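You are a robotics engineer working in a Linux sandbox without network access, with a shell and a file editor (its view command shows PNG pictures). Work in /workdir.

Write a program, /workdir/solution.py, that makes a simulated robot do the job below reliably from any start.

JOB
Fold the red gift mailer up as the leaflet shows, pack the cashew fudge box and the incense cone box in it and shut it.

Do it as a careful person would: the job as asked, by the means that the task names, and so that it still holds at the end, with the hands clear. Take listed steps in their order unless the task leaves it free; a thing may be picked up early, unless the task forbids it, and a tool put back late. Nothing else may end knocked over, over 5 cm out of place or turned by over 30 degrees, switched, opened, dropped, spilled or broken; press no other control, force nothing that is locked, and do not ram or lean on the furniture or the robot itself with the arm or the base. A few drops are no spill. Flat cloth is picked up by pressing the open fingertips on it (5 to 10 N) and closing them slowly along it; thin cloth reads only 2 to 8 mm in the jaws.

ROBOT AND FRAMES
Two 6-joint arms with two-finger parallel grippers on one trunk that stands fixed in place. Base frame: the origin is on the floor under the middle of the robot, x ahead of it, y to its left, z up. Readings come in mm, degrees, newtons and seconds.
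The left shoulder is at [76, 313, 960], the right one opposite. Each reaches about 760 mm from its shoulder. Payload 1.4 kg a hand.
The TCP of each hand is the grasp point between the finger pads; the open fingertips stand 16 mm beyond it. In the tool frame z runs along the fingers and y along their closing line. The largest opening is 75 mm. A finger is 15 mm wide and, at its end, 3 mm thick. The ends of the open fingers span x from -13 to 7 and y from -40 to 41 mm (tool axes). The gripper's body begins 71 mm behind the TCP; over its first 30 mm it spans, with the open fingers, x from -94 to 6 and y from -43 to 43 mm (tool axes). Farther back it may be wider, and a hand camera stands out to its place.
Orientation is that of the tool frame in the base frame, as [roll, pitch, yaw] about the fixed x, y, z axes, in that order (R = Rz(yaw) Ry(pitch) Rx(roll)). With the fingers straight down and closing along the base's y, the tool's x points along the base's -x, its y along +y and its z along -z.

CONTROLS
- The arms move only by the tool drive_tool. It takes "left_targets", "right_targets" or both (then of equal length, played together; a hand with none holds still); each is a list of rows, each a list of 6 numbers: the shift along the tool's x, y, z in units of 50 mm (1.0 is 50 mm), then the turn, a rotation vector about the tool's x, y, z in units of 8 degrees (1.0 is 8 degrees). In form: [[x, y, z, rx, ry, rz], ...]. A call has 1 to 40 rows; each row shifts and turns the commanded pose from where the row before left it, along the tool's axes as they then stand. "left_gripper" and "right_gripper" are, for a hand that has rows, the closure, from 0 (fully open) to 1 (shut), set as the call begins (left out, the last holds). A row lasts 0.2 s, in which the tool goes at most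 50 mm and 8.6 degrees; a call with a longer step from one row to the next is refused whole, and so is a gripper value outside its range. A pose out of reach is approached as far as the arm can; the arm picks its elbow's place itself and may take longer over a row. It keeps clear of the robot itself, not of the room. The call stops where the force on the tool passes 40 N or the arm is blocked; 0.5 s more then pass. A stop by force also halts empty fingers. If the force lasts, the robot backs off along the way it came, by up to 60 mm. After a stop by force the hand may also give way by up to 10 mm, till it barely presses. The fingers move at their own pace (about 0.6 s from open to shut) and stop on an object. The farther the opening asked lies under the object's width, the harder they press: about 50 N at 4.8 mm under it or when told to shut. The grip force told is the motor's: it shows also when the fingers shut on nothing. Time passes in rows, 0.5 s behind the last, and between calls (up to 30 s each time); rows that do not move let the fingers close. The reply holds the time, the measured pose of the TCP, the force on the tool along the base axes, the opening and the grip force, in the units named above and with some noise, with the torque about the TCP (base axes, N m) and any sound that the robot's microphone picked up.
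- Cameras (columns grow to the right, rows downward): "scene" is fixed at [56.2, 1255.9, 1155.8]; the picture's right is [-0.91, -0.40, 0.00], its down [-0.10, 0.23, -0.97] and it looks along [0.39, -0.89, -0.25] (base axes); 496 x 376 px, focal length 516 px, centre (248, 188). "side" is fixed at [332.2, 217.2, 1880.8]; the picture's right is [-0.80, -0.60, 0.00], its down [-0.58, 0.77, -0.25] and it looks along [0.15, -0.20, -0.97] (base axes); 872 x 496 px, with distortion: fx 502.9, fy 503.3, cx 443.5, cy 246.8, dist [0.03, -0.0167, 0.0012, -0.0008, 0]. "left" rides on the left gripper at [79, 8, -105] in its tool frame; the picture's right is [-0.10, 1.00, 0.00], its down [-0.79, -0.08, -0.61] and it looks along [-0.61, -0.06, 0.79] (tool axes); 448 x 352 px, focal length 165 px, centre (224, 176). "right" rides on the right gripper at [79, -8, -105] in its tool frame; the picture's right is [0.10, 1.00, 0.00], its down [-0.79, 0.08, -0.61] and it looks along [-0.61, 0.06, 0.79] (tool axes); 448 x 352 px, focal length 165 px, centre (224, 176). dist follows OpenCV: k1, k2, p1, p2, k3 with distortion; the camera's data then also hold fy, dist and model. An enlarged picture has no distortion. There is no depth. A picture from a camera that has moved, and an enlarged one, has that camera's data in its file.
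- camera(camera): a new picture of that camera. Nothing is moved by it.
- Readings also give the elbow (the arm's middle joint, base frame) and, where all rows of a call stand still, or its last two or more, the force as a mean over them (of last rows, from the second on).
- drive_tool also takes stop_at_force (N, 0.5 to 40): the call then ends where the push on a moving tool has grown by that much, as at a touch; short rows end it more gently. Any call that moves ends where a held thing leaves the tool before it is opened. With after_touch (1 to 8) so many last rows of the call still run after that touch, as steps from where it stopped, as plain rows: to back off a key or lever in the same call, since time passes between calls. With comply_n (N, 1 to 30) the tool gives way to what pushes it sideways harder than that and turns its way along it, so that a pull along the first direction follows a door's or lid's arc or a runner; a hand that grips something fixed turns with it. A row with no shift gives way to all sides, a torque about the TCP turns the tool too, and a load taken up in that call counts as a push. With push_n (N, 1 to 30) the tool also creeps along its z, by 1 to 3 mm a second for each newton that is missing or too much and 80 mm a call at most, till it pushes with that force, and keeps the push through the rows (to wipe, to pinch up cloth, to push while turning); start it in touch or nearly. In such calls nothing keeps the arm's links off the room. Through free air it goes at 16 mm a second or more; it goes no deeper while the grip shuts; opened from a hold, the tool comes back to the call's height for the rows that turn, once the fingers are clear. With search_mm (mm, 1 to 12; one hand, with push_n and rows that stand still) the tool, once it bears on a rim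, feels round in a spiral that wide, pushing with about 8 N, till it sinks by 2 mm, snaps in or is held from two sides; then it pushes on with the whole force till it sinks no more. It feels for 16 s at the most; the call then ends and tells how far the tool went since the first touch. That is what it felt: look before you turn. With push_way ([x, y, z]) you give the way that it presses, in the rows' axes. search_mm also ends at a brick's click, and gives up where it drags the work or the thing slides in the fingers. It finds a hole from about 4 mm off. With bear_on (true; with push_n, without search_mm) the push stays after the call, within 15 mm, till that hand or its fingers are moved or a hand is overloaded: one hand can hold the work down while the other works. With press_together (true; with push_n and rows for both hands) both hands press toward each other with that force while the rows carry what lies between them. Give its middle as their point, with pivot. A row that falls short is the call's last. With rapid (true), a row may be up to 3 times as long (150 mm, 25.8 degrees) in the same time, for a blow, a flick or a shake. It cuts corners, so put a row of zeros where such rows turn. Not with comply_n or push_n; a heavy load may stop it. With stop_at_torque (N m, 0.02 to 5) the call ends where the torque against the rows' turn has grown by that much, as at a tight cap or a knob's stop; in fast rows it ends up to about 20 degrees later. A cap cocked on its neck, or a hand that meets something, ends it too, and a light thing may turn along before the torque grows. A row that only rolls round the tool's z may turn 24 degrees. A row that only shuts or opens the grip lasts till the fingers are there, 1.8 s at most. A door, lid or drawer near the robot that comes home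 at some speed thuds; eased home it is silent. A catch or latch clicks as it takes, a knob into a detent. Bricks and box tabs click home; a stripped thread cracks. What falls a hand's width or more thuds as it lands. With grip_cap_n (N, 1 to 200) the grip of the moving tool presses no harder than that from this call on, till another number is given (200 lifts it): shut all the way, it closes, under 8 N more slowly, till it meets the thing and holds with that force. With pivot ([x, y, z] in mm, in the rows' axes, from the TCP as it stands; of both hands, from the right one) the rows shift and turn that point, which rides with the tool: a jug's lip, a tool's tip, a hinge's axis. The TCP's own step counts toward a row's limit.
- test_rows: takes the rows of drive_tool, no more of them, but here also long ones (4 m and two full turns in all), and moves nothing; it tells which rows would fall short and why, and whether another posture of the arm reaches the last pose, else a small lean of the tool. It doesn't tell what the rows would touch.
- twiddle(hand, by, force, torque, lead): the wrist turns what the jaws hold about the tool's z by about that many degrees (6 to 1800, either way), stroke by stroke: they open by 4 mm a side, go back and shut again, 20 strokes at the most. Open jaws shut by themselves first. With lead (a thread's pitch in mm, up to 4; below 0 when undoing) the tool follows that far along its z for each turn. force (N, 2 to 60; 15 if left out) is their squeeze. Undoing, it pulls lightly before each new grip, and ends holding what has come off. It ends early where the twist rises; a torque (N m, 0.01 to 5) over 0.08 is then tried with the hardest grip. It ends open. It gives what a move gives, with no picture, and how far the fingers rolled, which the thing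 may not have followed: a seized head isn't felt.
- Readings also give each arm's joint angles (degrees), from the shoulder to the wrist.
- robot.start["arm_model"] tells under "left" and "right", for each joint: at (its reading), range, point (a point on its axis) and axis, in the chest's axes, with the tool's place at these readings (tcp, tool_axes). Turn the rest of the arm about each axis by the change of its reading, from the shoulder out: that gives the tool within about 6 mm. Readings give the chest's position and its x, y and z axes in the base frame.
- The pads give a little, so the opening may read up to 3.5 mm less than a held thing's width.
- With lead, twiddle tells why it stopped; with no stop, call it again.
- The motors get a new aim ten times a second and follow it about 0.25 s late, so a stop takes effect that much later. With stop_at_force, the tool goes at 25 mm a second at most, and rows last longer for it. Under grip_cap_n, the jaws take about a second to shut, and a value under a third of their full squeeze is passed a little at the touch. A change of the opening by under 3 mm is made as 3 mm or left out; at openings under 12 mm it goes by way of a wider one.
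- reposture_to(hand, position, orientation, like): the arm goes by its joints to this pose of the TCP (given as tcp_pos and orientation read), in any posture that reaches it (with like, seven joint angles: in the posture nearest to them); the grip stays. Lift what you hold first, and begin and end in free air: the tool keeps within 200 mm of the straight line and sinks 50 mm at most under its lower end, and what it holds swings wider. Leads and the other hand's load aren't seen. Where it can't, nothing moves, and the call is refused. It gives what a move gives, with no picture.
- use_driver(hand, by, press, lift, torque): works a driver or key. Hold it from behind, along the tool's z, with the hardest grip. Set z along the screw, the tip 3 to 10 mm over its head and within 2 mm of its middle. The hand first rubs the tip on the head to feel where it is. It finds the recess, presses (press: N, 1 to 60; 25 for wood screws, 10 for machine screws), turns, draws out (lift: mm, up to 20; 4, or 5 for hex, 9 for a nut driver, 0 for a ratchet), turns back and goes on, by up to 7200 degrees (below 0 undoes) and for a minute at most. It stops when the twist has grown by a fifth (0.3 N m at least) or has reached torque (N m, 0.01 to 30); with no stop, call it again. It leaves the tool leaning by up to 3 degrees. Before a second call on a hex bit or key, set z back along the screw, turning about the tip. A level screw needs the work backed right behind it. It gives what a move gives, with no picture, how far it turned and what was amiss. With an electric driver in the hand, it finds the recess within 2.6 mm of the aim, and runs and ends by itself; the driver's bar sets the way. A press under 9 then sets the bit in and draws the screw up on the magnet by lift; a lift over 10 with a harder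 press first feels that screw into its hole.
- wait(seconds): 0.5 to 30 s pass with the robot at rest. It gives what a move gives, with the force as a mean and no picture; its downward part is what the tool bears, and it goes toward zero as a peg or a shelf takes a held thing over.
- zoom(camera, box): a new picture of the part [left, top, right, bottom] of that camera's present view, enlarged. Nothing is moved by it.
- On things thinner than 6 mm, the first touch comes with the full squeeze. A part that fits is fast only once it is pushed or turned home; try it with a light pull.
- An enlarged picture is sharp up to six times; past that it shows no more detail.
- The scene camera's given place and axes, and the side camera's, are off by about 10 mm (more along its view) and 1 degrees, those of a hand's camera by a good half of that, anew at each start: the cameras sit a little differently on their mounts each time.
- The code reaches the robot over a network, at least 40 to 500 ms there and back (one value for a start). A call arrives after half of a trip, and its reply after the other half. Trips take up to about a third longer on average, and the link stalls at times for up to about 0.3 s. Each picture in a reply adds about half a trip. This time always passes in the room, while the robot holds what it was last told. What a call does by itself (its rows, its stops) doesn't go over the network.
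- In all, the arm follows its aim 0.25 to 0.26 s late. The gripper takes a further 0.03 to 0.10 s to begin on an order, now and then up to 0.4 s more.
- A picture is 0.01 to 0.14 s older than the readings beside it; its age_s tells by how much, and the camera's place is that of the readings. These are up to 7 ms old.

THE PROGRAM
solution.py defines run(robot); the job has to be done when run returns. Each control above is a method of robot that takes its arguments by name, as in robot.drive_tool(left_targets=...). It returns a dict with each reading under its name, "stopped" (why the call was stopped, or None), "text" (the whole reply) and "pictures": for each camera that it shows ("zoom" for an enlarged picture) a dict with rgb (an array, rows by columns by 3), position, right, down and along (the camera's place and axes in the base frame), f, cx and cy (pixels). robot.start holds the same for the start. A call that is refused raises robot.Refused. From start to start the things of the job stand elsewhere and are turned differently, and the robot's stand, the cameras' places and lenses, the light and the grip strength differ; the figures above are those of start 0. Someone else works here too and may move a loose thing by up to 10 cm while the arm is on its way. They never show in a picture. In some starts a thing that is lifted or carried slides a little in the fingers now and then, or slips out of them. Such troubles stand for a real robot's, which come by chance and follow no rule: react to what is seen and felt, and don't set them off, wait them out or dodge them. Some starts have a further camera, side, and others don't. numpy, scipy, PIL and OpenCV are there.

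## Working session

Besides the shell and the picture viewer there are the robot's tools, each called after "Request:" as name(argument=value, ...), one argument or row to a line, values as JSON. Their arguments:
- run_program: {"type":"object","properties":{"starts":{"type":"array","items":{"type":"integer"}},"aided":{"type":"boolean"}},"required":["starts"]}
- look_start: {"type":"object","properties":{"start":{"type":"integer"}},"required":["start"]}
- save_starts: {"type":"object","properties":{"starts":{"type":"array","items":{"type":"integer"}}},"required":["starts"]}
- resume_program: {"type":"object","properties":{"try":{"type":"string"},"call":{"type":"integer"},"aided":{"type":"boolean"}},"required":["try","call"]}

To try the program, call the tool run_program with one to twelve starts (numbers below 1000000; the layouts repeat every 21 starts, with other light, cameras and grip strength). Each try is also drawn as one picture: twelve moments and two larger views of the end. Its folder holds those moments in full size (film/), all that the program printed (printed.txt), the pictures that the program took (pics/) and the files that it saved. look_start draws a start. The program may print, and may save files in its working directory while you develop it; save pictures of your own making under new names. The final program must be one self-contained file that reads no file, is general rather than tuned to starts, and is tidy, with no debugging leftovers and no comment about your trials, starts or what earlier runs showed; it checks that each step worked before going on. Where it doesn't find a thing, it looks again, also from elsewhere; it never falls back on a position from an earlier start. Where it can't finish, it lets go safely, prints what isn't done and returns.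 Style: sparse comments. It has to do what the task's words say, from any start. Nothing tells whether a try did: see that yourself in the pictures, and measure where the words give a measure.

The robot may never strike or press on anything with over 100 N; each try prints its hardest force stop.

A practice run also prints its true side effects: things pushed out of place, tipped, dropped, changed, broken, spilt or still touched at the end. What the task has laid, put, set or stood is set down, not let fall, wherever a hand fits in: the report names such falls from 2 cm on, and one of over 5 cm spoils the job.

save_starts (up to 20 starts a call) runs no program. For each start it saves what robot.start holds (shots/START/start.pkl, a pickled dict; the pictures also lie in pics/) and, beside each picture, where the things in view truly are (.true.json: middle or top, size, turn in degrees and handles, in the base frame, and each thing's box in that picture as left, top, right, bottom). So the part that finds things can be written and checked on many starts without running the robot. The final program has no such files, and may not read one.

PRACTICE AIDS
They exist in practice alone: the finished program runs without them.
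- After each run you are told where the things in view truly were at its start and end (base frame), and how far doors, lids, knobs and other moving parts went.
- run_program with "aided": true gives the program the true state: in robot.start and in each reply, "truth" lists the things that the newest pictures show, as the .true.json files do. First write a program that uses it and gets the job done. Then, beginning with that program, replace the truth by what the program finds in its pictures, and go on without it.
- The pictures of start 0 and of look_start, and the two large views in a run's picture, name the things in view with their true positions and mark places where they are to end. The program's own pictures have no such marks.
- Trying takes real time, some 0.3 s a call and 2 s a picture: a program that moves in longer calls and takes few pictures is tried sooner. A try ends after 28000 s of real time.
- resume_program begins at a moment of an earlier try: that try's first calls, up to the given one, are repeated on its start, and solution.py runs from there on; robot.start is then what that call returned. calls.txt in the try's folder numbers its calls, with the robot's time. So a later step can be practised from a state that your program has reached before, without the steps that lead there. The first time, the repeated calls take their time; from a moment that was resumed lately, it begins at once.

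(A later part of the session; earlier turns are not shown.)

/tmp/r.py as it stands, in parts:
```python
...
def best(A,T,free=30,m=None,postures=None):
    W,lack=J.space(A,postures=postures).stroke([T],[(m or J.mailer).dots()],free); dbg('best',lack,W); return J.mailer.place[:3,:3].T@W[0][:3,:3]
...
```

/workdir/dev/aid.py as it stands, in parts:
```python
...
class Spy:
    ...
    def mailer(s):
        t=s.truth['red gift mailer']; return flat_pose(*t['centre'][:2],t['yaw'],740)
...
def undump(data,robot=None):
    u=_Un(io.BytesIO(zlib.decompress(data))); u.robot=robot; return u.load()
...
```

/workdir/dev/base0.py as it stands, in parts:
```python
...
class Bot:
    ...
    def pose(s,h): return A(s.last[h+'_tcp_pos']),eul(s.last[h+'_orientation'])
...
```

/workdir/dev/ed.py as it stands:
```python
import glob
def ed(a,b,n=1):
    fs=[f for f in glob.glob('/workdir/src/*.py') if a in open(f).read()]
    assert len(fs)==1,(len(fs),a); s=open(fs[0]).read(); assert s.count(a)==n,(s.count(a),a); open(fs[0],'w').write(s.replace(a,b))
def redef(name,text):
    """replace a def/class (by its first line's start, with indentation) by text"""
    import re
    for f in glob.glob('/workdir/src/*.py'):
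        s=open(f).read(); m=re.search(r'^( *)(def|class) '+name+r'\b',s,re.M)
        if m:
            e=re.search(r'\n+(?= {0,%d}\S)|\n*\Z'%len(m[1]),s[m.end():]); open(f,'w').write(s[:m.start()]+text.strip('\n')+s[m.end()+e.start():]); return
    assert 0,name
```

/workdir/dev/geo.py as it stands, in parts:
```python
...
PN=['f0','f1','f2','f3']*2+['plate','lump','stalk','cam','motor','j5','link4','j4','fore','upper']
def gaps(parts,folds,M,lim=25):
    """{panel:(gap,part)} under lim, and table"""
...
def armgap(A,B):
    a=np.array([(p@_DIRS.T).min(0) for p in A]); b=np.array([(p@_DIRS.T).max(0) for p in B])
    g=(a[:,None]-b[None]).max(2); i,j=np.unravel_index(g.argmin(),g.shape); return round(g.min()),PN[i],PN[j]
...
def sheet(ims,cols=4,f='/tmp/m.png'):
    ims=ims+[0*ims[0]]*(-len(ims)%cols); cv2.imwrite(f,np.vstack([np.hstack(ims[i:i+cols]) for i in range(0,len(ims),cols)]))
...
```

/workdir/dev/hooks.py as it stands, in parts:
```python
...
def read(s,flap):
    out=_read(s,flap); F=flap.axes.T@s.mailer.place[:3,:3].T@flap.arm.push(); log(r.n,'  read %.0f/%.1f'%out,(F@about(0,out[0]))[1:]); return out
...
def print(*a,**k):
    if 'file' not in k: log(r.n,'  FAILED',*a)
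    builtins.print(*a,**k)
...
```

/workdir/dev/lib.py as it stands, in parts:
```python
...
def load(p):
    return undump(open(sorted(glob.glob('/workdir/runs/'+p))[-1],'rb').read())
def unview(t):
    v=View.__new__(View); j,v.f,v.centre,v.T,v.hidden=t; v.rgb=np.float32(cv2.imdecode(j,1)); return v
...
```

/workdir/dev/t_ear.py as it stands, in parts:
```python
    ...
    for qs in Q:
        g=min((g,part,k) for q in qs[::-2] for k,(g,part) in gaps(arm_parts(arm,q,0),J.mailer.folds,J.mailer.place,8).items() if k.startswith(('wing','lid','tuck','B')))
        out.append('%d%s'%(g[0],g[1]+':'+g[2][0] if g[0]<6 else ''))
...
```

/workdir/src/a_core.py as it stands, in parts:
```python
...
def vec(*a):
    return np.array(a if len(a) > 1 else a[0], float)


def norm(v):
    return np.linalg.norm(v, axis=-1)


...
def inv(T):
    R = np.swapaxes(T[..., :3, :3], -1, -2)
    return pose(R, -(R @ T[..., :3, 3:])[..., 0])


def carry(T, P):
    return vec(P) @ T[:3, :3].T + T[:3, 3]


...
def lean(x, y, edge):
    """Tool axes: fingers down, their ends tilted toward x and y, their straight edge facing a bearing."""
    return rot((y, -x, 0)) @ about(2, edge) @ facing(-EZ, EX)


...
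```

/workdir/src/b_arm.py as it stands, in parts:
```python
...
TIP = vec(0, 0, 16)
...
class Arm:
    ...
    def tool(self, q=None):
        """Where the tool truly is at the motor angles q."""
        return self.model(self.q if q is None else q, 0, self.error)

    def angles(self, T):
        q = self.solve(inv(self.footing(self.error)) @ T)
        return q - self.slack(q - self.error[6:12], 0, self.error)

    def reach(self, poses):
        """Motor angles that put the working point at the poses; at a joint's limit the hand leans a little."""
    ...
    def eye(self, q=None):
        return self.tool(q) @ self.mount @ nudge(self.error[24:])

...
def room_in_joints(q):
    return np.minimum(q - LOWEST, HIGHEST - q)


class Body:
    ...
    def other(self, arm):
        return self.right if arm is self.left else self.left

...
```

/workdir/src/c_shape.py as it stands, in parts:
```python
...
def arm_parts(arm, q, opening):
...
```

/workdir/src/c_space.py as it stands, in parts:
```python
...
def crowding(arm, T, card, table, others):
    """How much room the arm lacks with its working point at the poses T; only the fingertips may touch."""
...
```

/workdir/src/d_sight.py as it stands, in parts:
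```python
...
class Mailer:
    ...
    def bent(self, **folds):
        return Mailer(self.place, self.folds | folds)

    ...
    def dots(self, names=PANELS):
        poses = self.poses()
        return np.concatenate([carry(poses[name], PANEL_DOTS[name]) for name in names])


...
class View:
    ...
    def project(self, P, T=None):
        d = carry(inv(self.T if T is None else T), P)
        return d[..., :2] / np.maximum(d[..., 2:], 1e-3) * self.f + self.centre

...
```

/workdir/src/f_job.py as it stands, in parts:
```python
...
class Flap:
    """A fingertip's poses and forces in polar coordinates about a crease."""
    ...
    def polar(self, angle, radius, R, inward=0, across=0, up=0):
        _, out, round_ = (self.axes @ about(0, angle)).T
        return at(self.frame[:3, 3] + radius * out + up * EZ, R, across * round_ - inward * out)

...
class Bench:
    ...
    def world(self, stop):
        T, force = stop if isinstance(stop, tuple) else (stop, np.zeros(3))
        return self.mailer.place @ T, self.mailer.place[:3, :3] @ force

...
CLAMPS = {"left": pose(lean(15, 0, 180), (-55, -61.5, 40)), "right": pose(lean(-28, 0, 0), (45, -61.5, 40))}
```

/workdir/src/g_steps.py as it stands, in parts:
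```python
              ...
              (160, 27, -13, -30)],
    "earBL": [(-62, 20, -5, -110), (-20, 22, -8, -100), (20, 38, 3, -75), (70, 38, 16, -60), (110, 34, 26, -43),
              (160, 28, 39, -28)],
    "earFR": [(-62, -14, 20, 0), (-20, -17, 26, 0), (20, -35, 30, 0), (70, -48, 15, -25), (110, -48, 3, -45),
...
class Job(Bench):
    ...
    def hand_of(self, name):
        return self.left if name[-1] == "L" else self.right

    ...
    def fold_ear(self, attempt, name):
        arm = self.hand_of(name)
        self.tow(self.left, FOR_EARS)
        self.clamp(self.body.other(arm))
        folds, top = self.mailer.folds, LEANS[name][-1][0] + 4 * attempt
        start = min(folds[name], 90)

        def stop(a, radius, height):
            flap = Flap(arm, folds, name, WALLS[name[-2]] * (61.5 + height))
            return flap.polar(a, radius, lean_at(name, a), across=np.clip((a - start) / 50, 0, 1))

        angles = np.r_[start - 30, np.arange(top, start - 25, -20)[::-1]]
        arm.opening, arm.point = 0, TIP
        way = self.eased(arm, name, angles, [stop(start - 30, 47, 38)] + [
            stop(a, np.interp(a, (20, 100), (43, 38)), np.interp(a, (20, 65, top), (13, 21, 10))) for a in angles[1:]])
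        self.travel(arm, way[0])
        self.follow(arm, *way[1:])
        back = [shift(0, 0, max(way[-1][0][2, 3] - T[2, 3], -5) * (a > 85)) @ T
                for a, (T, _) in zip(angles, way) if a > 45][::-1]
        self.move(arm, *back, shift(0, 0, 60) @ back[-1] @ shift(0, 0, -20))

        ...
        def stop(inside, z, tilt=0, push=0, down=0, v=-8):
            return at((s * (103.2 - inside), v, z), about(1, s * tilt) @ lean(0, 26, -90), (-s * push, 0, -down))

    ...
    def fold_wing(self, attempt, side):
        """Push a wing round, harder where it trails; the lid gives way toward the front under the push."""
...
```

```bash
cd /workdir && sed -i "s/g=min((g,part,k) for q in qs\[::-2\] \(.*\)'B')))/g=min([(9,'','')]+[(g,part,k) for q in qs[::-2] \1'B'))])/" dev/t_ear.py && python3 dev/t_ear.py 085 BL,BR 228
```

```text
210 earBL -31 81 3plate:w 9 9 9 9 9 9 9 9 9 5f0:B 5f0:B
210 earBR -33 92 9 9 9 9 9 9 9 9 9 8 7 8
212 earBL -28 81 4plate:w -5plate:w 7 9 9 9 9 9 9 9 5f0:B 5f0:B
212 earBR -28 91 9 9 9 9 9 9 9 9 9 9 7 9
213 earBL -34 83 2plate:w 9 9 9 9 9 9 9 9 9 5f0:B 9
213 earBR -38 93 9 9 9 9 9 9 9 9 9 9 8 9
217 earBL -38 82 3stalk:w -5plate:w 9 9 9 9 9 9 9 9 9 5f0:B 5f0:B
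217 earBR -38 93 9 9 9 9 9 9 9 9 9 9 7 8
218 earBL -36 82 6 3plate:w 3stalk:w 2plate:w 5plate:w 9 9 9 9 9 9 5f0:B 5f0:B
218 earBR -33 92 9 9 9 9 9 9 9 9 9 9 7 9
221 earBL -38 84 5stalk:w 2plate:w 9 9 9 9 9 9 9 9 8 5f0:B 5f0:B
221 earBR -42 95 9 9 9 9 9 9 9 9 9 9 6 8
222 earBL -39 83 4stalk:w 2plate:w 9 9 9 9 9 9 9 9 9 5f0:B 5f0:B
222 earBR -40 93 9 9 9 9 9 9 9 9 9 9 7 9
224 earBL -38 83 2stalk:w -6plate:w 9 9 9 9 9 9 9 9 9 5f0:B 5f0:B
224 earBR -36 93 9 9 9 9 9 9 9 9 9 9 6 8
227 earBL -31 84 3plate:w 3stalk:w 2plate:w 5plate:w 9 9 9 9 9 9 5f0:B 5f0:B
227 earBR -33 93 9 9 9 9 9 9 9 9 9 9 6 8
228 earBL -36 80 4stalk:w -6plate:w 9 9 9 9 9 9 9 9 9 5f0:B 5f0:B
228 earBR -33 93 9 9 9 9 9 9 9 9 9 9 7 8
229 earBL -38 81 4stalk:w -5plate:w 9 9 9 9 9 9 9 9 9 5f0:B 5f0:B
229 earBR -38 93 9 9 9 9 9 9 9 9 9 8 5plate:w 7
230 earBL -34 83 2plate:w 9 9 9 9 9 9 9 9 9 5f0:B 5f0:B
230 earBR -41 95 9 9 9 9 9 9 9 9 9 8 5plate:w 7
```

View /tmp/m.png

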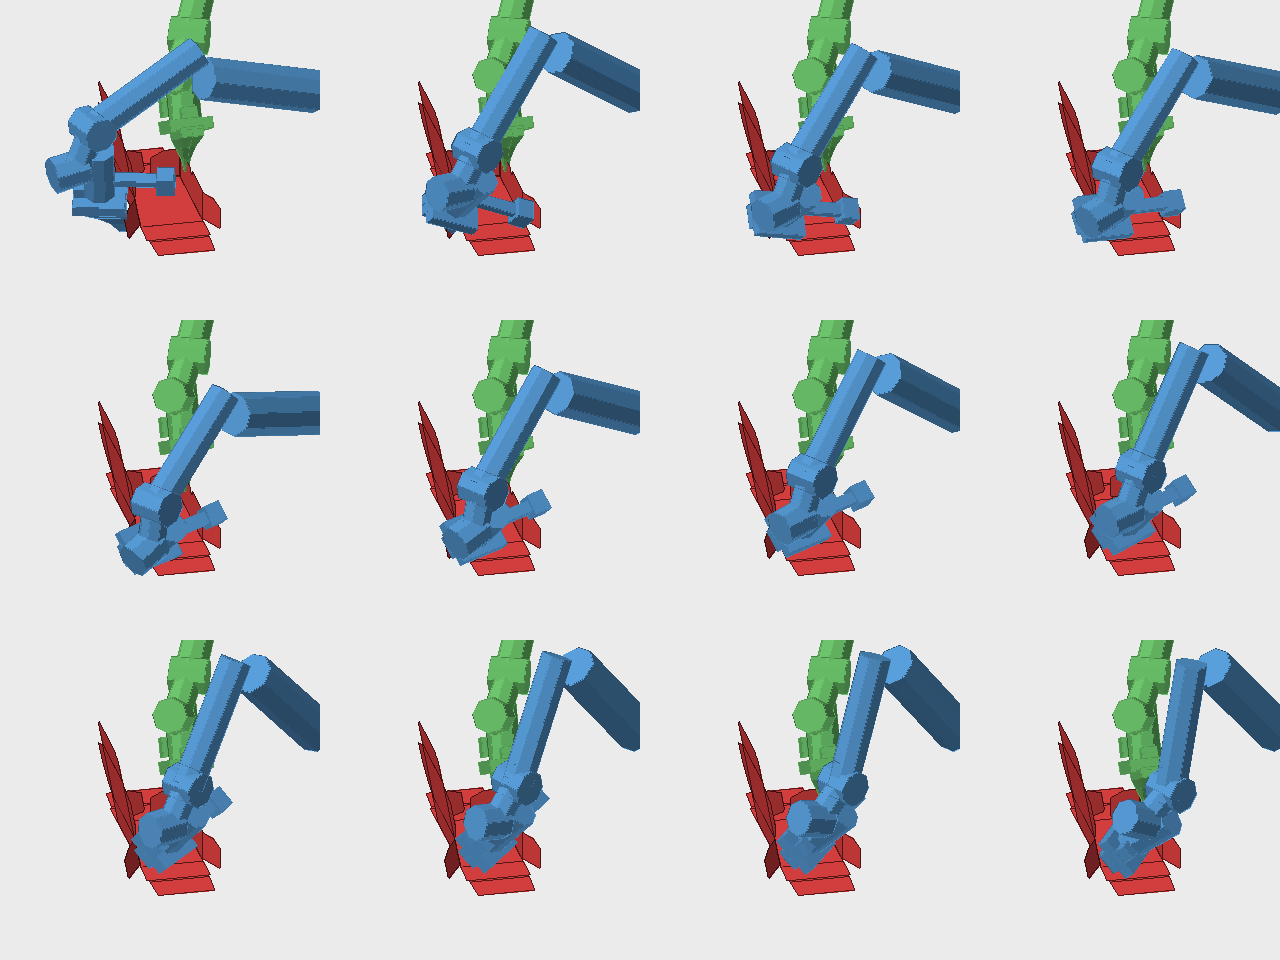

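```bash
cd /workdir && cat > /tmp/t.py <<'E'
exec(open('/workdir/dev/lib.py').read())
J=load('085_start228/ck_8_*'); arm=J.left; arm.opening=0; arm.point=TIP
G=[(x,y,e) for x in range(20,70,5) for y in range(-25,35,5) for e in range(-130,-20,10)]
Rs=vec([lean(*g) for g in G])
for B in(80,):
  for a,start,r,h in((-62,-38,43,13),(-55,-38,47,13),(-66,-36,47,38),(-60,-36,62,30),(-55,-36,75,25),(-40,-32,43,13),(-20,-12,43,13),(0,8,43,13),(20,28,43,13)):
    m=J.mailer.bent(B=B,earBL=start); T=Flap(arm,m.folds,'earBL',61.5+h).polar(a,r,np.eye(3))[0]
    c=crowding(arm,m.place@pose(Rs,T[:3,3]),cKDTree(m.dots()),J.table.z,[]); print(B,a,start,r,h,*['%s%.0f'%(G[i],c[i]) for i in np.argsort(c,kind='stable')[:7]])
E
python3 /tmp/t.py
```

```text
80 -62 -38 43 13 (40, 30, -50)70 (35, 25, -30)74 (30, 25, -30)75 (45, 30, -60)75 (30, 30, -30)76 (35, 30, -40)76 (50, 30, -70)81
80 -55 -38 47 13 (35, 25, -60)51 (50, 25, -70)52 (55, 20, -90)52 (50, 20, -70)52 (45, 20, -60)53 (45, 30, -60)56 (35, 30, -40)56
80 -66 -36 47 38 (25, 5, -80)0 (30, 5, -80)0 (30, 5, -70)0 (30, 5, -60)0 (30, 5, -50)1 (30, 10, -60)2 (30, 10, -50)2
80 -60 -36 62 30 (20, 5, -100)0 (20, 5, -90)0 (20, 5, -80)0 (20, 10, -80)0 (25, 5, -100)0 (25, 5, -90)0 (25, 10, -80)0
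80 -55 -36 75 25 (20, 5, -110)0 (20, 5, -100)0 (20, 10, -100)0 (20, 10, -90)0 (20, 10, -80)0 (20, 10, -70)0 (20, 10, -60)0
80 -40 -32 43 13 (30, 30, -30)9 (40, 30, -50)10 (30, 30, -40)10 (35, 30, -50)11 (35, 30, -40)12 (35, 25, -40)13 (30, 25, -30)14
80 -20 -12 43 13 (35, 30, -30)17 (40, 30, -40)21 (45, 30, -50)25 (30, 30, -30)25 (50, 30, -60)26 (35, 30, -40)28 (45, 30, -60)29
80 0 8 43 13 (55, 25, -80)31 (55, 25, -70)31 (45, 25, -50)32 (50, 25, -70)33 (55, 20, -100)35 (55, 20, -90)36 (45, 20, -70)36
80 20 28 43 13 (40, 5, -60)8 (40, 5, -50)10 (35, 0, -60)12 (40, 5, -70)13 (35, 0, -50)13 (35, 0, -40)14 (50, 15, -60)14
```

```bash
cd /workdir && python3 - <<'E'
exec(open('/workdir/dev/ed.py').read())
ed('''"earBL": [(-62, 20, -5, -110), (-20, 22, -8, -100), (20, 38, 3, -75), (70, 38, 16, -60), (110, 34, 26, -43),
              (160, 28, 39, -28)],''','''"earBL": [(-62, 47, 22, -60), (0, 48, 20, -62), (70, 38, 16, -60), (110, 34, 26, -43), (160, 28, 39, -28)],''')
ed("angles = np.r_[start - 30, np.arange(top, start - 25, -20)[::-1]]","angles = np.r_[start - 28, np.linspace(start - 10, top, int(top - start) // 20 + 2)]")
ed("[stop(start - 30, 47, 38)]","[stop(angles[0], 55, 32)]")
E
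sed -i "s/if k.startswith(('wing','lid','tuck','B'))/if k.startswith(('wing','lid','tuck')) or qs is Q[0] and k==name/" dev/t_ear.py; python3 dev/t_ear.py 085 BL,BR,FR,FL 228
```

```text
210 earBL -31 81 -5f1:e 9 9 9 9 9 9 9 9 9 9 9
210 earBR -33 92 -4f0:e 9 9 9 9 9 9 9 9 8 7 8
210 earFR -18 81 1f0:e 9 9 9 9 9 9 9 9 9 9
210 earFL -19 86 1f0:e 9 9 9 9 9 9 9 9 9 9
212 earBL -28 81 -5f1:e 9 9 9 9 9 9 9 9 9 9 9
212 earBR -28 91 -4f0:e 9 9 9 9 9 9 9 9 7 8
212 earFR -20 79 1f0:e 9 9 9 9 9 9 9 9 7 7
212 earFL -20 75 1f0:e 9 9 9 9 9 9 9 9 9 9
213 earBL -34 83 -5f1:e 9 9 9 9 9 9 9 9 9 9 9
213 earBR -38 93 -3f0:e 9 9 9 9 9 9 9 9 9 7 8
213 earFR -20 83 1f0:e 9 9 9 9 9 9 9 9 9 3j5:t 3j5:t
213 earFL -20 86 1f0:e 9 9 9 9 9 9 9 9 9 9 9
217 earBL -38 82 -5f1:e 9 9 9 9 9 9 9 9 9 9 9
217 earBR -38 93 -3f0:e 9 9 9 9 9 9 9 9 9 7 8
217 earFR -26 81 1f0:e 9 9 9 9 9 9 9 9 9 9 9
217 earFL -24 85 1f0:e 9 9 9 9 9 9 9 9 9 9 9
218 earBL -36 82 -5f1:e 9 9 9 9 9 9 9 9 9 9 9
218 earBR -33 92 -3f0:e 9 9 9 9 9 9 9 9 9 7 9
218 earFR -27 80 1f0:e 9 9 9 9 9 9 9 9 9 9 9
218 earFL -29 84 0f0:e 9 9 9 9 9 9 9 9 9 9 9
221 earBL -38 84 -5f1:e 9 9 9 9 9 9 9 9 8 8 8
221 earBR -42 95 -4f0:e 9 9 9 9 9 9 9 9 9 6 8
221 earFR -27 84 1f0:e 9 9 9 9 9 9 9 9 9 0j5:t 4j5:t
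221 earFL -30 88 0f0:e 9 9 9 9 9 9 9 9 9 9 9
222 earBL -39 83 -5f1:e 9 9 9 9 9 9 9 9 9 9 9
222 earBR -40 93 -3f0:e 9 9 9 9 9 9 9 9 9 7 9
222 earFR -20 81 1f0:e 9 9 9 9 9 9 9 9 9 9
222 earFL -23 87 1f0:e 9 9 9 9 9 9 9 9 9 9 9
224 earBL -38 83 -5f1:e 9 9 9 9 9 9 9 9 9 9 9
224 earBR -36 93 -4f0:e 9 9 9 9 9 9 9 9 9 6 8
224 earFR -19 82 1f0:e 9 9 9 9 9 9 9 9 9 9
224 earFL -20 88 1f0:e 9 9 9 9 9 9 9 9 9 9
227 earBL -31 84 -5f1:e 9 9 9 9 9 9 9 9 9 9 9
227 earBR -33 93 -4f0:e 9 9 9 9 9 9 9 9 9 6 7
227 earFR -11 84 1f0:e 9 9 9 9 9 9 9 9 2j5:t 9
227 earFL -12 87 2f0:e 9 9 9 9 9 9 9 9 9 9
228 earBL -36 80 -5f1:e 9 9 9 9 9 9 9 9 9 9 9
228 earBR -33 93 -4f0:e 9 9 9 9 9 9 9 9 8 7 8
228 earFR -23 79 1f0:e 9 9 9 9 9 9 9 9 9 2j5:t 7
228 earFL -23 80 1f0:e 9 9 9 9 9 9 9 9 9 9 9
229 earBL -38 81 -5f1:e 9 9 9 9 9 9 9 9 9 9 9
229 earBR -38 93 -3f0:e 9 9 9 9 9 9 9 9 8 5plate:w 7
229 earFR -25 80 1f0:e 9 9 9 9 9 9 9 9 9 9 9
229 earFL -25 85 1f0:e 9 9 9 9 9 9 9 9 9 9 9
230 earBL -34 83 -5f1:e 9 9 9 9 9 9 9 9 9 9 9
230 earBR -41 95 -4f0:e 9 9 9 9 9 9 9 9 8 5plate:w 7
230 earFR -26 82 1f0:e 9 9 9 9 9 9 9 9 9 9 9
230 earFL -23 85 1f0:e 9 9 9 9 9 9 9 9 9 9 9
```

```bash
cd /workdir && python3 - <<'E'
exec(open('/workdir/dev/ed.py').read())
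ed('''"earBL": [(-62, 47, 22, -60), (0, 48, 20, -62), (70, 38, 16, -60), (110, 34, 26, -43), (160, 28, 39, -28)],''','''"earBL": [(-62, 36, 4, -85), (20, 40, 5, -70), (70, 38, 16, -60), (110, 34, 26, -43), (160, 28, 39, -28)],''')
ed("[stop(angles[0], 55, 32)]","[stop(angles[0], 56, 38)]")
ed("np.interp(a, (20, 100), (43, 38))","np.interp(a, (-40, 20, 100), (48, 43, 38))")
s=open('dev/t_ear.py').read()
s=s.replace("*out)","*out,*[(-57*(inv(J.mailer.place)@arm.tool(qs[-1]))[:2,2]).round() for qs in Q[:4]])")
open('dev/t_ear.py','w').write(s)
E
python3 dev/t_ear.py 085 BL 228;  python3 dev/t_ear.py 085_start22 BR 2
```

```text
210 earBL -31 81 -4f0:e 9 9 9 9 9 9 9 9 9 9 9 [-42. -23.] [-40. -28.] [-43. -24.] [-44. -10.]
212 earBL -28 81 -4f0:e 9 9 9 9 9 9 9 9 9 9 9 [-40. -25.] [-37. -31.] [-43. -25.] [-42.  -9.]
213 earBL -34 83 -4f0:e 9 9 9 9 9 9 9 9 9 9 9 [-43. -23.] [-41. -28.] [-43. -24.] [-42.  -8.]
217 earBL -38 82 -5f1:e 9 9 9 9 9 9 9 9 9 9 9 [-42. -22.] [-41. -25.] [-43. -23.] [-42. -17.]
218 earBL -36 82 -5f1:e 9 9 9 9 9 9 9 9 9 9 9 [-43. -20.] [-40. -27.] [-43. -22.] [-45. -11.]
221 earBL -38 84 -4f0:e 9 9 9 9 9 9 9 9 8 8 8 [-44. -20.] [-41. -26.] [-41. -21.] [-37.  -5.]
222 earBL -39 83 -4f0:e 9 9 9 9 9 9 9 9 9 9 9 [-44. -19.] [-40. -26.] [-41. -20.] [-37.  -7.]
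224 earBL -38 83 -4f0:e 9 9 9 9 9 9 9 9 9 9 9 [-42. -22.] [-40. -26.] [-43. -23.] [-42. -17.]
227 earBL -31 84 -4f0:e 9 9 9 9 9 9 9 9 9 9 9 [-42. -25.] [-40. -30.] [-43. -24.] [-45. -11.]
228 earBL -36 80 -4f0:e 9 9 9 9 9 9 9 9 9 9 9 [-43. -20.] [-40. -25.] [-40. -20.] [-36.  -4.]
229 earBL -38 81 -5f1:e 9 9 9 9 9 9 9 9 9 9 9 [-44. -18.] [-42. -24.] [-45. -20.] [-43. -14.]
230 earBL -34 83 -5f1:e 9 9 9 9 9 9 9 9 9 9 9 [-43. -22.] [-40. -28.] [-43. -24.] [-43. -14.]
221 earBR -42 95 -4f0:e 9 9 9 9 9 9 9 9 9 6 8 [48. 12.] [44. 14.] [42. 10.] [40.  4.]
222 earBR -40 93 -3f0:e 9 9 9 9 9 9 9 9 9 7 9 [46. 14.] [43. 16.] [42. 12.] [40.  5.]
224 earBR -36 93 -3f0:e 9 9 9 9 9 9 9 9 9 6 8 [48. 11.] [45. 13.] [43.  9.] [40.  2.]
227 earBR -33 93 -3f0:e 9 9 9 9 9 9 9 9 9 6 8 [45. 12.] [42. 14.] [41.  9.] [40.  2.]
228 earBR -33 93 -3f0:e 9 9 9 9 9 9 9 9 8 7 8 [45. 13.] [42. 15.] [41.  9.] [40.  2.]
229 earBR -38 93 -4f0:e 9 9 9 9 9 9 9 9 8 5plate:w 7 [45. 12.] [43. 15.] [41. 11.] [40.  4.]
```

```bash
cd /workdir && sed -i 's/^IM=\[\]/IM=[]; exec(os.environ.get("SET",""))/; s/for qs in Q\[:4\]\])/for qs in Q[:4]],"q3 %.0f"%min(q[2] for qs in Q for q in qs))/' dev/t_ear.py && SET='_e=ease; ease=lambda *a:_e(*a,freedom=0.01)' python3 dev/t_ear.py '085_start2[12][028]' BL,BR 228; SET='_e=ease; ease=lambda *a:_e(*a,freedom=5)' python3 dev/t_ear.py '085_start2[12][028]' BL 228; git diff --stat 2>/dev/null | tail -1; cd /workdir; cp src/g_steps.py /tmp/g_new.py; cp old/src_085/g_steps.py src/; python3 dev/t_ear.py '085_start2[12][028]' BL,BR 228; cp /tmp/g_new.py src/g_steps.py
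```

```text
210 earBL -31 81 -5f1:e 9 9 9 9 9 9 9 9 9 9 9 [-34.  -4.] [-35.  -4.] [-36.  -4.] [-37.  -5.] q3 32
210 earBR -33 92 -3f0:e 9 9 9 9 9 7 6 5plate:w 2plate:w 0plate:w 2plate:w [42. 10.] [40. 11.] [39.  7.] [38.  2.] q3 38
212 earBL -28 81 -5f1:e 9 9 9 9 9 9 9 9 9 9 9 [-34.  -4.] [-35.  -4.] [-36.  -4.] [-37.  -5.] q3 35
212 earBR -28 91 -3f0:e 9 9 9 9 8 6 5plate:w 3plate:w 1plate:w 2plate:w [42. 10.] [40. 11.] [39.  5.] [37. -1.] q3 52
218 earBL -36 82 -5f1:e 9 9 9 9 9 9 9 9 9 9 9 [-34.  -4.] [-35.  -4.] [-36.  -4.] [-36.  -5.] q3 42
218 earBR -33 92 -3f0:e 9 9 9 9 9 7 6 5plate:w 2plate:w 0plate:w 2plate:w [42. 10.] [40. 11.] [39.  7.] [38.  2.] q3 46
222 earBL -39 83 -5f1:e 9 9 9 9 9 9 9 9 9 9 9 [-34.  -4.] [-35.  -4.] [-36.  -4.] [-36.  -5.] q3 34
222 earBR -40 93 -4f0:e 9 9 9 9 9 7 5plate:w 4plate:w 2plate:w -1plate:w 1plate:w [42. 10.] [41. 11.] [39.  9.] [38.  3.] q3 46
228 earBL -36 80 -5f1:e 8 9 9 9 9 9 9 9 9 9 9 [-34.  -4.] [-35.  -4.] [-36.  -4.] [-36.  -5.] q3 29
228 earBR -33 93 -3f0:e 9 9 9 9 9 7 5plate:w 4plate:w 2plate:w -1plate:w 0plate:w [42. 10.] [40. 11.] [39.  7.] [38.  2.] q3 45
210 earBL -31 81 -5f1:e 9 9 9 9 9 9 9 9 9 9 9 [-36.  -6.] [-36.  -7.] [-36.  -3.] [-37.  -2.] q3 44
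212 earBL -28 81 -5f1:e 9 9 9 9 9 9 9 9 9 9 9 [-35.  -6.] [-36.  -9.] [-36.  -5.] [-37.  -4.] q3 47
218 earBL -36 82 -5f1:e 9 9 9 9 9 9 9 9 9 9 9 [-35.  -4.] [-36.  -6.] [-36.  -3.] [-37.  -2.] q3 46
222 earBL -39 83 -5f1:e 8 9 9 9 9 9 9 9 9 9 9 [-35. -10.] [-34.  -7.] [-35. -11.] [-37.  -6.] q3 50
228 earBL -36 80 -5f1:e 9 9 9 9 9 9 9 9 9 9 9 [-34. -11.] [-35.  -6.] [-34. -12.] [-37.  -4.] q3 47
210 earBL -31 81 -5f1:e 9 9 9 9 9 9 9 9 9 9 9 [-41.  -9.] [-40.  -8.] [-38. -17.] [-38.  -3.] q3 47
210 earBR -33 92 -1f1:e 9 9 9 9 9 9 9 9 8 7 8 [46. 11.] [45. 13.] [41. 14.] [40.  7.] q3 43
212 earBL -28 81 -3f1:e -5plate:w 7 9 9 9 9 9 9 9 9 9 [-10.  10.] [-31.  -2.] [-37. -16.] [-37.  -4.] q3 50
212 earBR -28 91 3f1:e 9 9 9 9 9 9 9 9 9 7 9 [44. 12.] [43. 16.] [39. 15.] [39.  7.] q3 45
218 earBL -36 82 5f2:e 3plate:w 3stalk:w 2plate:w 5plate:w 9 9 9 9 9 9 9 9 [-12.  10.] [-7. 12.] [-9. 13.] [-28.   4.] q3 47
218 earBR -33 92 -1f1:e 9 9 9 9 9 9 9 9 9 7 9 [44. 12.] [43. 14.] [39. 15.] [38.  7.] q3 44
222 earBL -39 83 -3f1:e 2plate:w 9 9 9 9 9 9 9 9 9 9 9 [-16.   5.] [-39.  -9.] [-39. -21.] [-37. -18.] q3 48
222 earBR -40 93 -5f1:e 9 9 9 9 9 9 9 9 9 7 9 [46. -1.] [42. 14.] [40. 14.] [39.  6.] q3 46
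228 earBL -36 80 -3f1:e -6plate:w 9 9 9 9 9 9 9 9 9 9 9 [-16.   5.] [-34. -21.] [-39. -19.] [-39. -16.] q3 44
228 earBR -33 93 -1f0:e 9 9 9 9 9 9 9 9 9 7 8 [45. 12.] [43. 14.] [41. 14.] [40.  7.] q3 44
```

```bash
cd /workdir && python3 - <<'E'
exec(open('/workdir/dev/ed.py').read())
ed("[stop(angles[0], 56, 38)]","[stop(angles[0], np.interp(start, (0, 40), (66, 47)), 34)]")
ed("np.linspace(start - 10, top,","np.linspace(start - 12, top,")
s=open('dev/t_ear.py').read()
s=s.replace("*out,*[(-57*(inv(J.mailer.place)@arm.tool(qs[-1]))[:2,2]).round() for qs in Q[:4]]","*[f'{i}:{x}' for i,x in enumerate(out) if x not in '789'],*[(-57*(inv(J.mailer.place)@arm.tool(qs[-1]))[:2,2]).round() for qs in Q[1:2]]")
open('dev/t_ear.py','w').write(s)
E
SET='_e=ease; ease=lambda *a:_e(*a,freedom=8)' python3 dev/t_ear.py '085' BL,BR,FR,FL 228 | sort -k2,2
```

```text
210 earBL -31 81 0:-5f1:e [-36.  -6.] q3 44
212 earBL -28 81 0:-4f1:e [-36.  -8.] q3 45
213 earBL -34 83 0:-4f1:e [-36.  -7.] q3 46
217 earBL -38 82 0:-5f1:e [-34. -10.] q3 45
218 earBL -36 82 0:-5f1:e [-37.  -5.] q3 45
221 earBL -38 84 0:-5f1:e [-35.  -7.] q3 46
222 earBL -39 83 0:-5f1:e [-34.  -7.] q3 45
224 earBL -38 83 0:-5f1:e [-33. -15.] q3 46
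227 earBL -31 84 0:-4f1:e [-36.  -8.] q3 45
228 earBL -36 80 0:-6f1:e [-34.  -6.] q3 47
229 earBL -38 81 0:-5f1:e [-34.  -7.] q3 51
230 earBL -34 83 0:-5f1:e [-35.  -8.] q3 46
210 earBR -33 92 0:-3f0:e [42. 13.] q3 44
212 earBR -28 91 0:-1f0:e 9:6 [39. 16.] q3 44
213 earBR -38 93 0:-3f0:e [44. 13.] q3 44
217 earBR -38 93 0:-4f0:e [45. 10.] q3 44
218 earBR -33 92 0:-2f0:e [42. 15.] q3 44
221 earBR -42 95 0:-3f0:e [44. 13.] q3 44
222 earBR -40 93 0:-4f0:e [43. 15.] q3 44
224 earBR -36 93 0:-4f0:e 10:6 [44. 12.] q3 44
227 earBR -33 93 0:-2f0:e 10:6 [43. 14.] q3 44
228 earBR -33 93 0:-2f0:e [42. 15.] q3 44
229 earBR -38 93 0:-3f0:e 10:6 [43. 14.] q3 44
230 earBR -41 95 0:-3f0:e 10:6 [43. 15.] q3 44
210 earFL -19 86 0:4f0:e [-13. -28.] q3 100
212 earFL -20 75 0:3f0:e [-13. -28.] q3 104
213 earFL -20 86 0:3f0:e [-13. -28.] q3 102
217 earFL -24 85 0:3f0:e [-12. -28.] q3 95
218 earFL -29 84 0:2f0:e [-12. -27.] q3 104
221 earFL -30 88 0:2f0:e [-12. -28.] q3 101
222 earFL -23 87 0:3f0:e [-12. -28.] q3 99
224 earFL -20 88 0:3f0:e [-13. -28.] q3 91
227 earFL -12 87 0:4f0:e [-14. -27.] q3 101
228 earFL -23 80 0:3f0:e [-12. -28.] q3 99
229 earFL -25 85 0:3f0:e [-12. -28.] q3 100
230 earFL -23 85 0:3f0:e [-12. -28.] q3 100
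210 earFR -18 81 0:3f0:e [ 21. -25.] q3 88
212 earFR -20 79 0:2f0:e [ 20. -23.] q3 81
213 earFR -20 83 0:2f0:e [ 19. -24.] q3 90
217 earFR -26 81 0:2f0:e [ 17. -24.] q3 73
218 earFR -27 80 0:2f0:e [ 16. -24.] q3 73
221 earFR -27 84 0:2f0:e [ 17. -25.] q3 85
222 earFR -20 81 0:2f0:e [ 20. -24.] q3 91
224 earFR -19 82 0:2f0:e [ 20. -25.] q3 62
227 earFR -11 84 0:3f0:e [ 24. -26.] q3 85
228 earFR -23 79 0:2f0:e [ 18. -24.] q3 77
229 earFR -25 80 0:2f0:e [ 18. -24.] q3 90
230 earFR -26 82 0:2f0:e [ 17. -24.] q3 77
```

```bash
cd /workdir && cat > dev/t_wing.py <<'E'
exec(open('/workdir/dev/lib.py').read())
import sys
exec(os.environ.get("SET",""))
for run in sorted(glob.glob('/workdir/runs/'+sys.argv[1]+'*')):
  for step,side in((16,'L'),(17,'R')):
    if not glob.glob(run+'/ck_18_*'): continue
    J=load(run[14:]+f'/ck_{step}_*'); arm=J.hand_of(side); o=J.body.other(arm); J.mailer.place=load(run[14:]+f'/ck_{step+1}_*').mailer.place
    o.point=TIP;o.opening=0; o.goal=o.q=o.reach([J.mailer.place@CLAMPS[o.name]])[0]
    J.tow=J.clamp=lambda *a,**k:0; Q=[]
    def travel(a,s): a.goal=a.q=a.reach([J.world(s)[0]])[0]
    J.travel=travel
    def drive(a,plan=(),*x,**k): Q.append([q for q,_ in plan]); a.goal=a.q=plan[-1][0]
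    J.body.drive=drive; J.fold_wing(0,side); out=[]
    qs=[q for qs in Q for q in qs[::-2]]
    g=min([(15,'','')]+[(g,part,k) for q in qs for k,(g,part) in gaps([p+1000*(x in('f0',)) for x,p in zip(PN,arm_parts(arm,q,0))],J.mailer.folds,J.mailer.place,15).items() if k!='wing'+side])
    print(run[-3:],side,g,min(armgap(arm_parts(arm,q,0),arm_parts(o,o.q,0)) for q in qs),'room %.0f'%room_in_joints(vec(qs)).min(),'jump %.0f'%np.abs(np.diff([qs[-1] for qs in Q[:-1]],axis=0)).max())
E
for f in 30 10; do SET="_e=ease; ease=lambda *a:_e(*a,freedom=$f)" python3 dev/t_wing.py '085_start2[12][0189]' | sort -k2,2 | tr -d "'"; done
```

```text
210 L (5, f1, lid) (26, cam, j5) room 13 jump 10
218 L (5, f1, lid) (27, cam, j5) room 12 jump 10
221 L (5, f1, lid) (26, cam, j5) room 12 jump 10
228 L (5, f1, lid) (29, cam, j5) room 12 jump 10
229 L (5, f1, lid) (23, cam, j5) room 11 jump 10
210 R (4, f1, lid) (28, cam, plate) room 11 jump 21
218 R (4, f1, lid) (27, cam, plate) room 13 jump 21
221 R (3, f1, lid) (27, cam, plate) room 11 jump 15
228 R (4, f1, lid) (27, cam, lump) room 11 jump 20
229 R (3, f1, lid) (28, cam, plate) room 10 jump 20
210 L (5, f1, lid) (26, cam, j5) room 13 jump 10
218 L (5, f1, lid) (27, cam, j5) room 12 jump 11
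221 L (5, f1, lid) (27, cam, j5) room 12 jump 10
228 L (5, f1, lid) (29, cam, j5) room 13 jump 10
229 L (5, f1, lid) (23, cam, j5) room 12 jump 10
210 R (4, f1, lid) (28, cam, plate) room 11 jump 19
218 R (4, f1, lid) (28, cam, plate) room 13 jump 19
221 R (4, f1, lid) (27, cam, plate) room 12 jump 19
228 R (4, f1, lid) (27, cam, plate) room 14 jump 19
229 R (3, f1, lid) (28, cam, plate) room 10 jump 20
```

```bash
cd /workdir && ls runs/085_start212/film runs/085_start212/pics | head -30 | tr '\n' ' '; ls runs/085_start212/pics | wc -l; python3 - <<'E'
exec(open('/workdir/dev/lib.py').read())
fs=sorted(glob.glob('runs/085_start212/fit_*.bin')); ims=[]
P=vec([(402,-98,765),(471,-160,763)])
for f in fs:
    d=undump(open(f,'rb').read()); best=None
    for t in d['views']:
        v=unview(t); xy=v.project(P+(-6,11,0)); H,W=v.rgb.shape[:2]
        if (carry(inv(v.T),P)[:,2]>0).all() and (xy>20).all() and (xy<(W-20,H-20)).all() and not v.hidden[int(xy[0,1]),int(xy[0,0])] and v.T[2,3]>1000 and v.T[1,3]<400: best=v
    if best is None: continue
    g=np.mgrid[:200,:200]; Q=np.stack([560-1.2*g[0],0-1.2*g[1],0*g[0]+762],-1).reshape(-1,3); xy=np.float32(best.project(Q)).reshape(200,200,2)
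    im=cv2.remap(np.uint8(best.rgb[...,::-1]),xy[...,0],xy[...,1],1); cv2.putText(im,f[-8:-4],(2,14),0,.5,(255,255,255)); ims.append(im)
sheet(ims[-18:],6)
E
```

```text
runs/085_start212/film: 00_0s.png 01_28s.png 02_73s.png 03_107s.png 04_155s.png 05_199s.png 06_284s.png 07_362s.png 08_513s.png 09_640s.png 10_838s.png 11_915s.png  runs/085_start212/pics: 000_left.json 000_left.png 000_right.json 000_right.png 000_scene.json 000_scene.png 000_side.json 000_side.png 003_left.json 003_left.png 004_right.json 004_right.png 007_left.json 007_left.png 010_left.json 336
```

View /tmp/m.png

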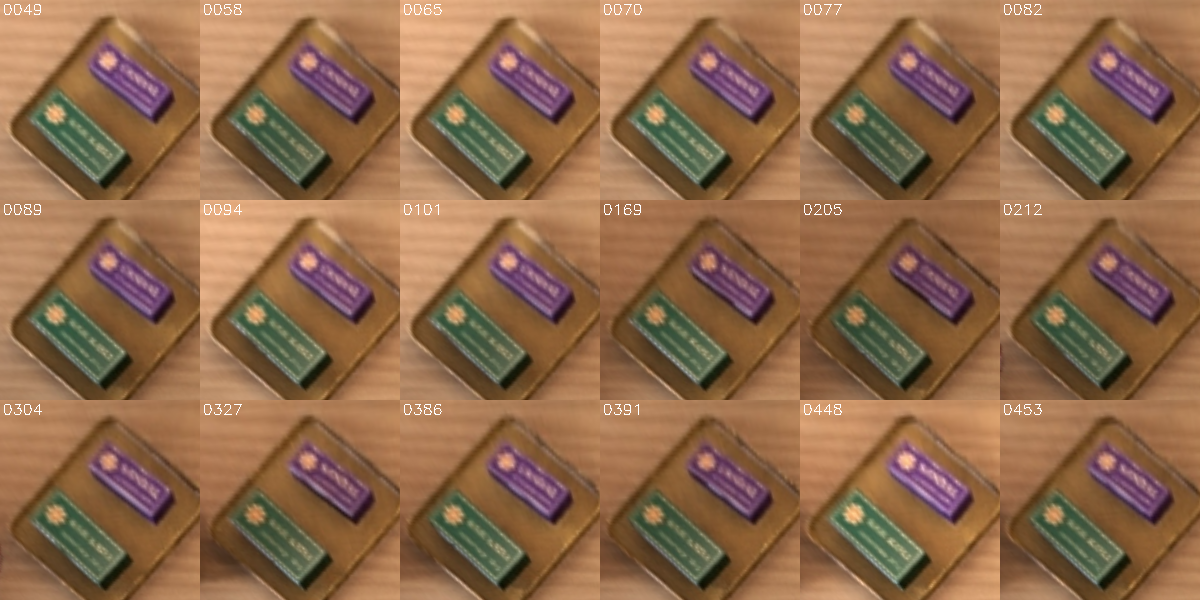

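```bash
cd /workdir && python3 - <<'E'
exec(open('/workdir/dev/lib.py').read())
for run in sorted(glob.glob('runs/08[25]_*')):
    out=[]
    for k in 'ci':
        last=None
        for f in sorted(glob.glob(run+f'/box_*_{k}.bin')):
            t=undump(open(f,'rb').read())['true']
            if t and t['centre'][1]<30 and (last is None or norm(vec(t['centre'])-last)>3):
                last=vec(t['centre']); out.append(f"{k}{int(f[-10:-6])}:{last[0]:.0f},{last[1]:.0f},{t['yaw']:.0f}")
    if len(out)>2: print(run[5:],*out)
a=cv2.imread('runs/085_start212/film/11_915s.png'); b=cv2.imread('runs/085_start212/film/10_838s.png'); print(a.shape)
sheet([cv2.resize(x[120:260,230:450],None,fx=2.5,fy=2.5) for x in(b,a)],2)
E
```

```text
085_start213 c52:421,-309,-107 i52:510,-334,-102 i473:418,-328,-103
085_start217 c56:391,-28,169 i56:376,-120,174 i432:407,-66,176
(400, 640, 3)
```

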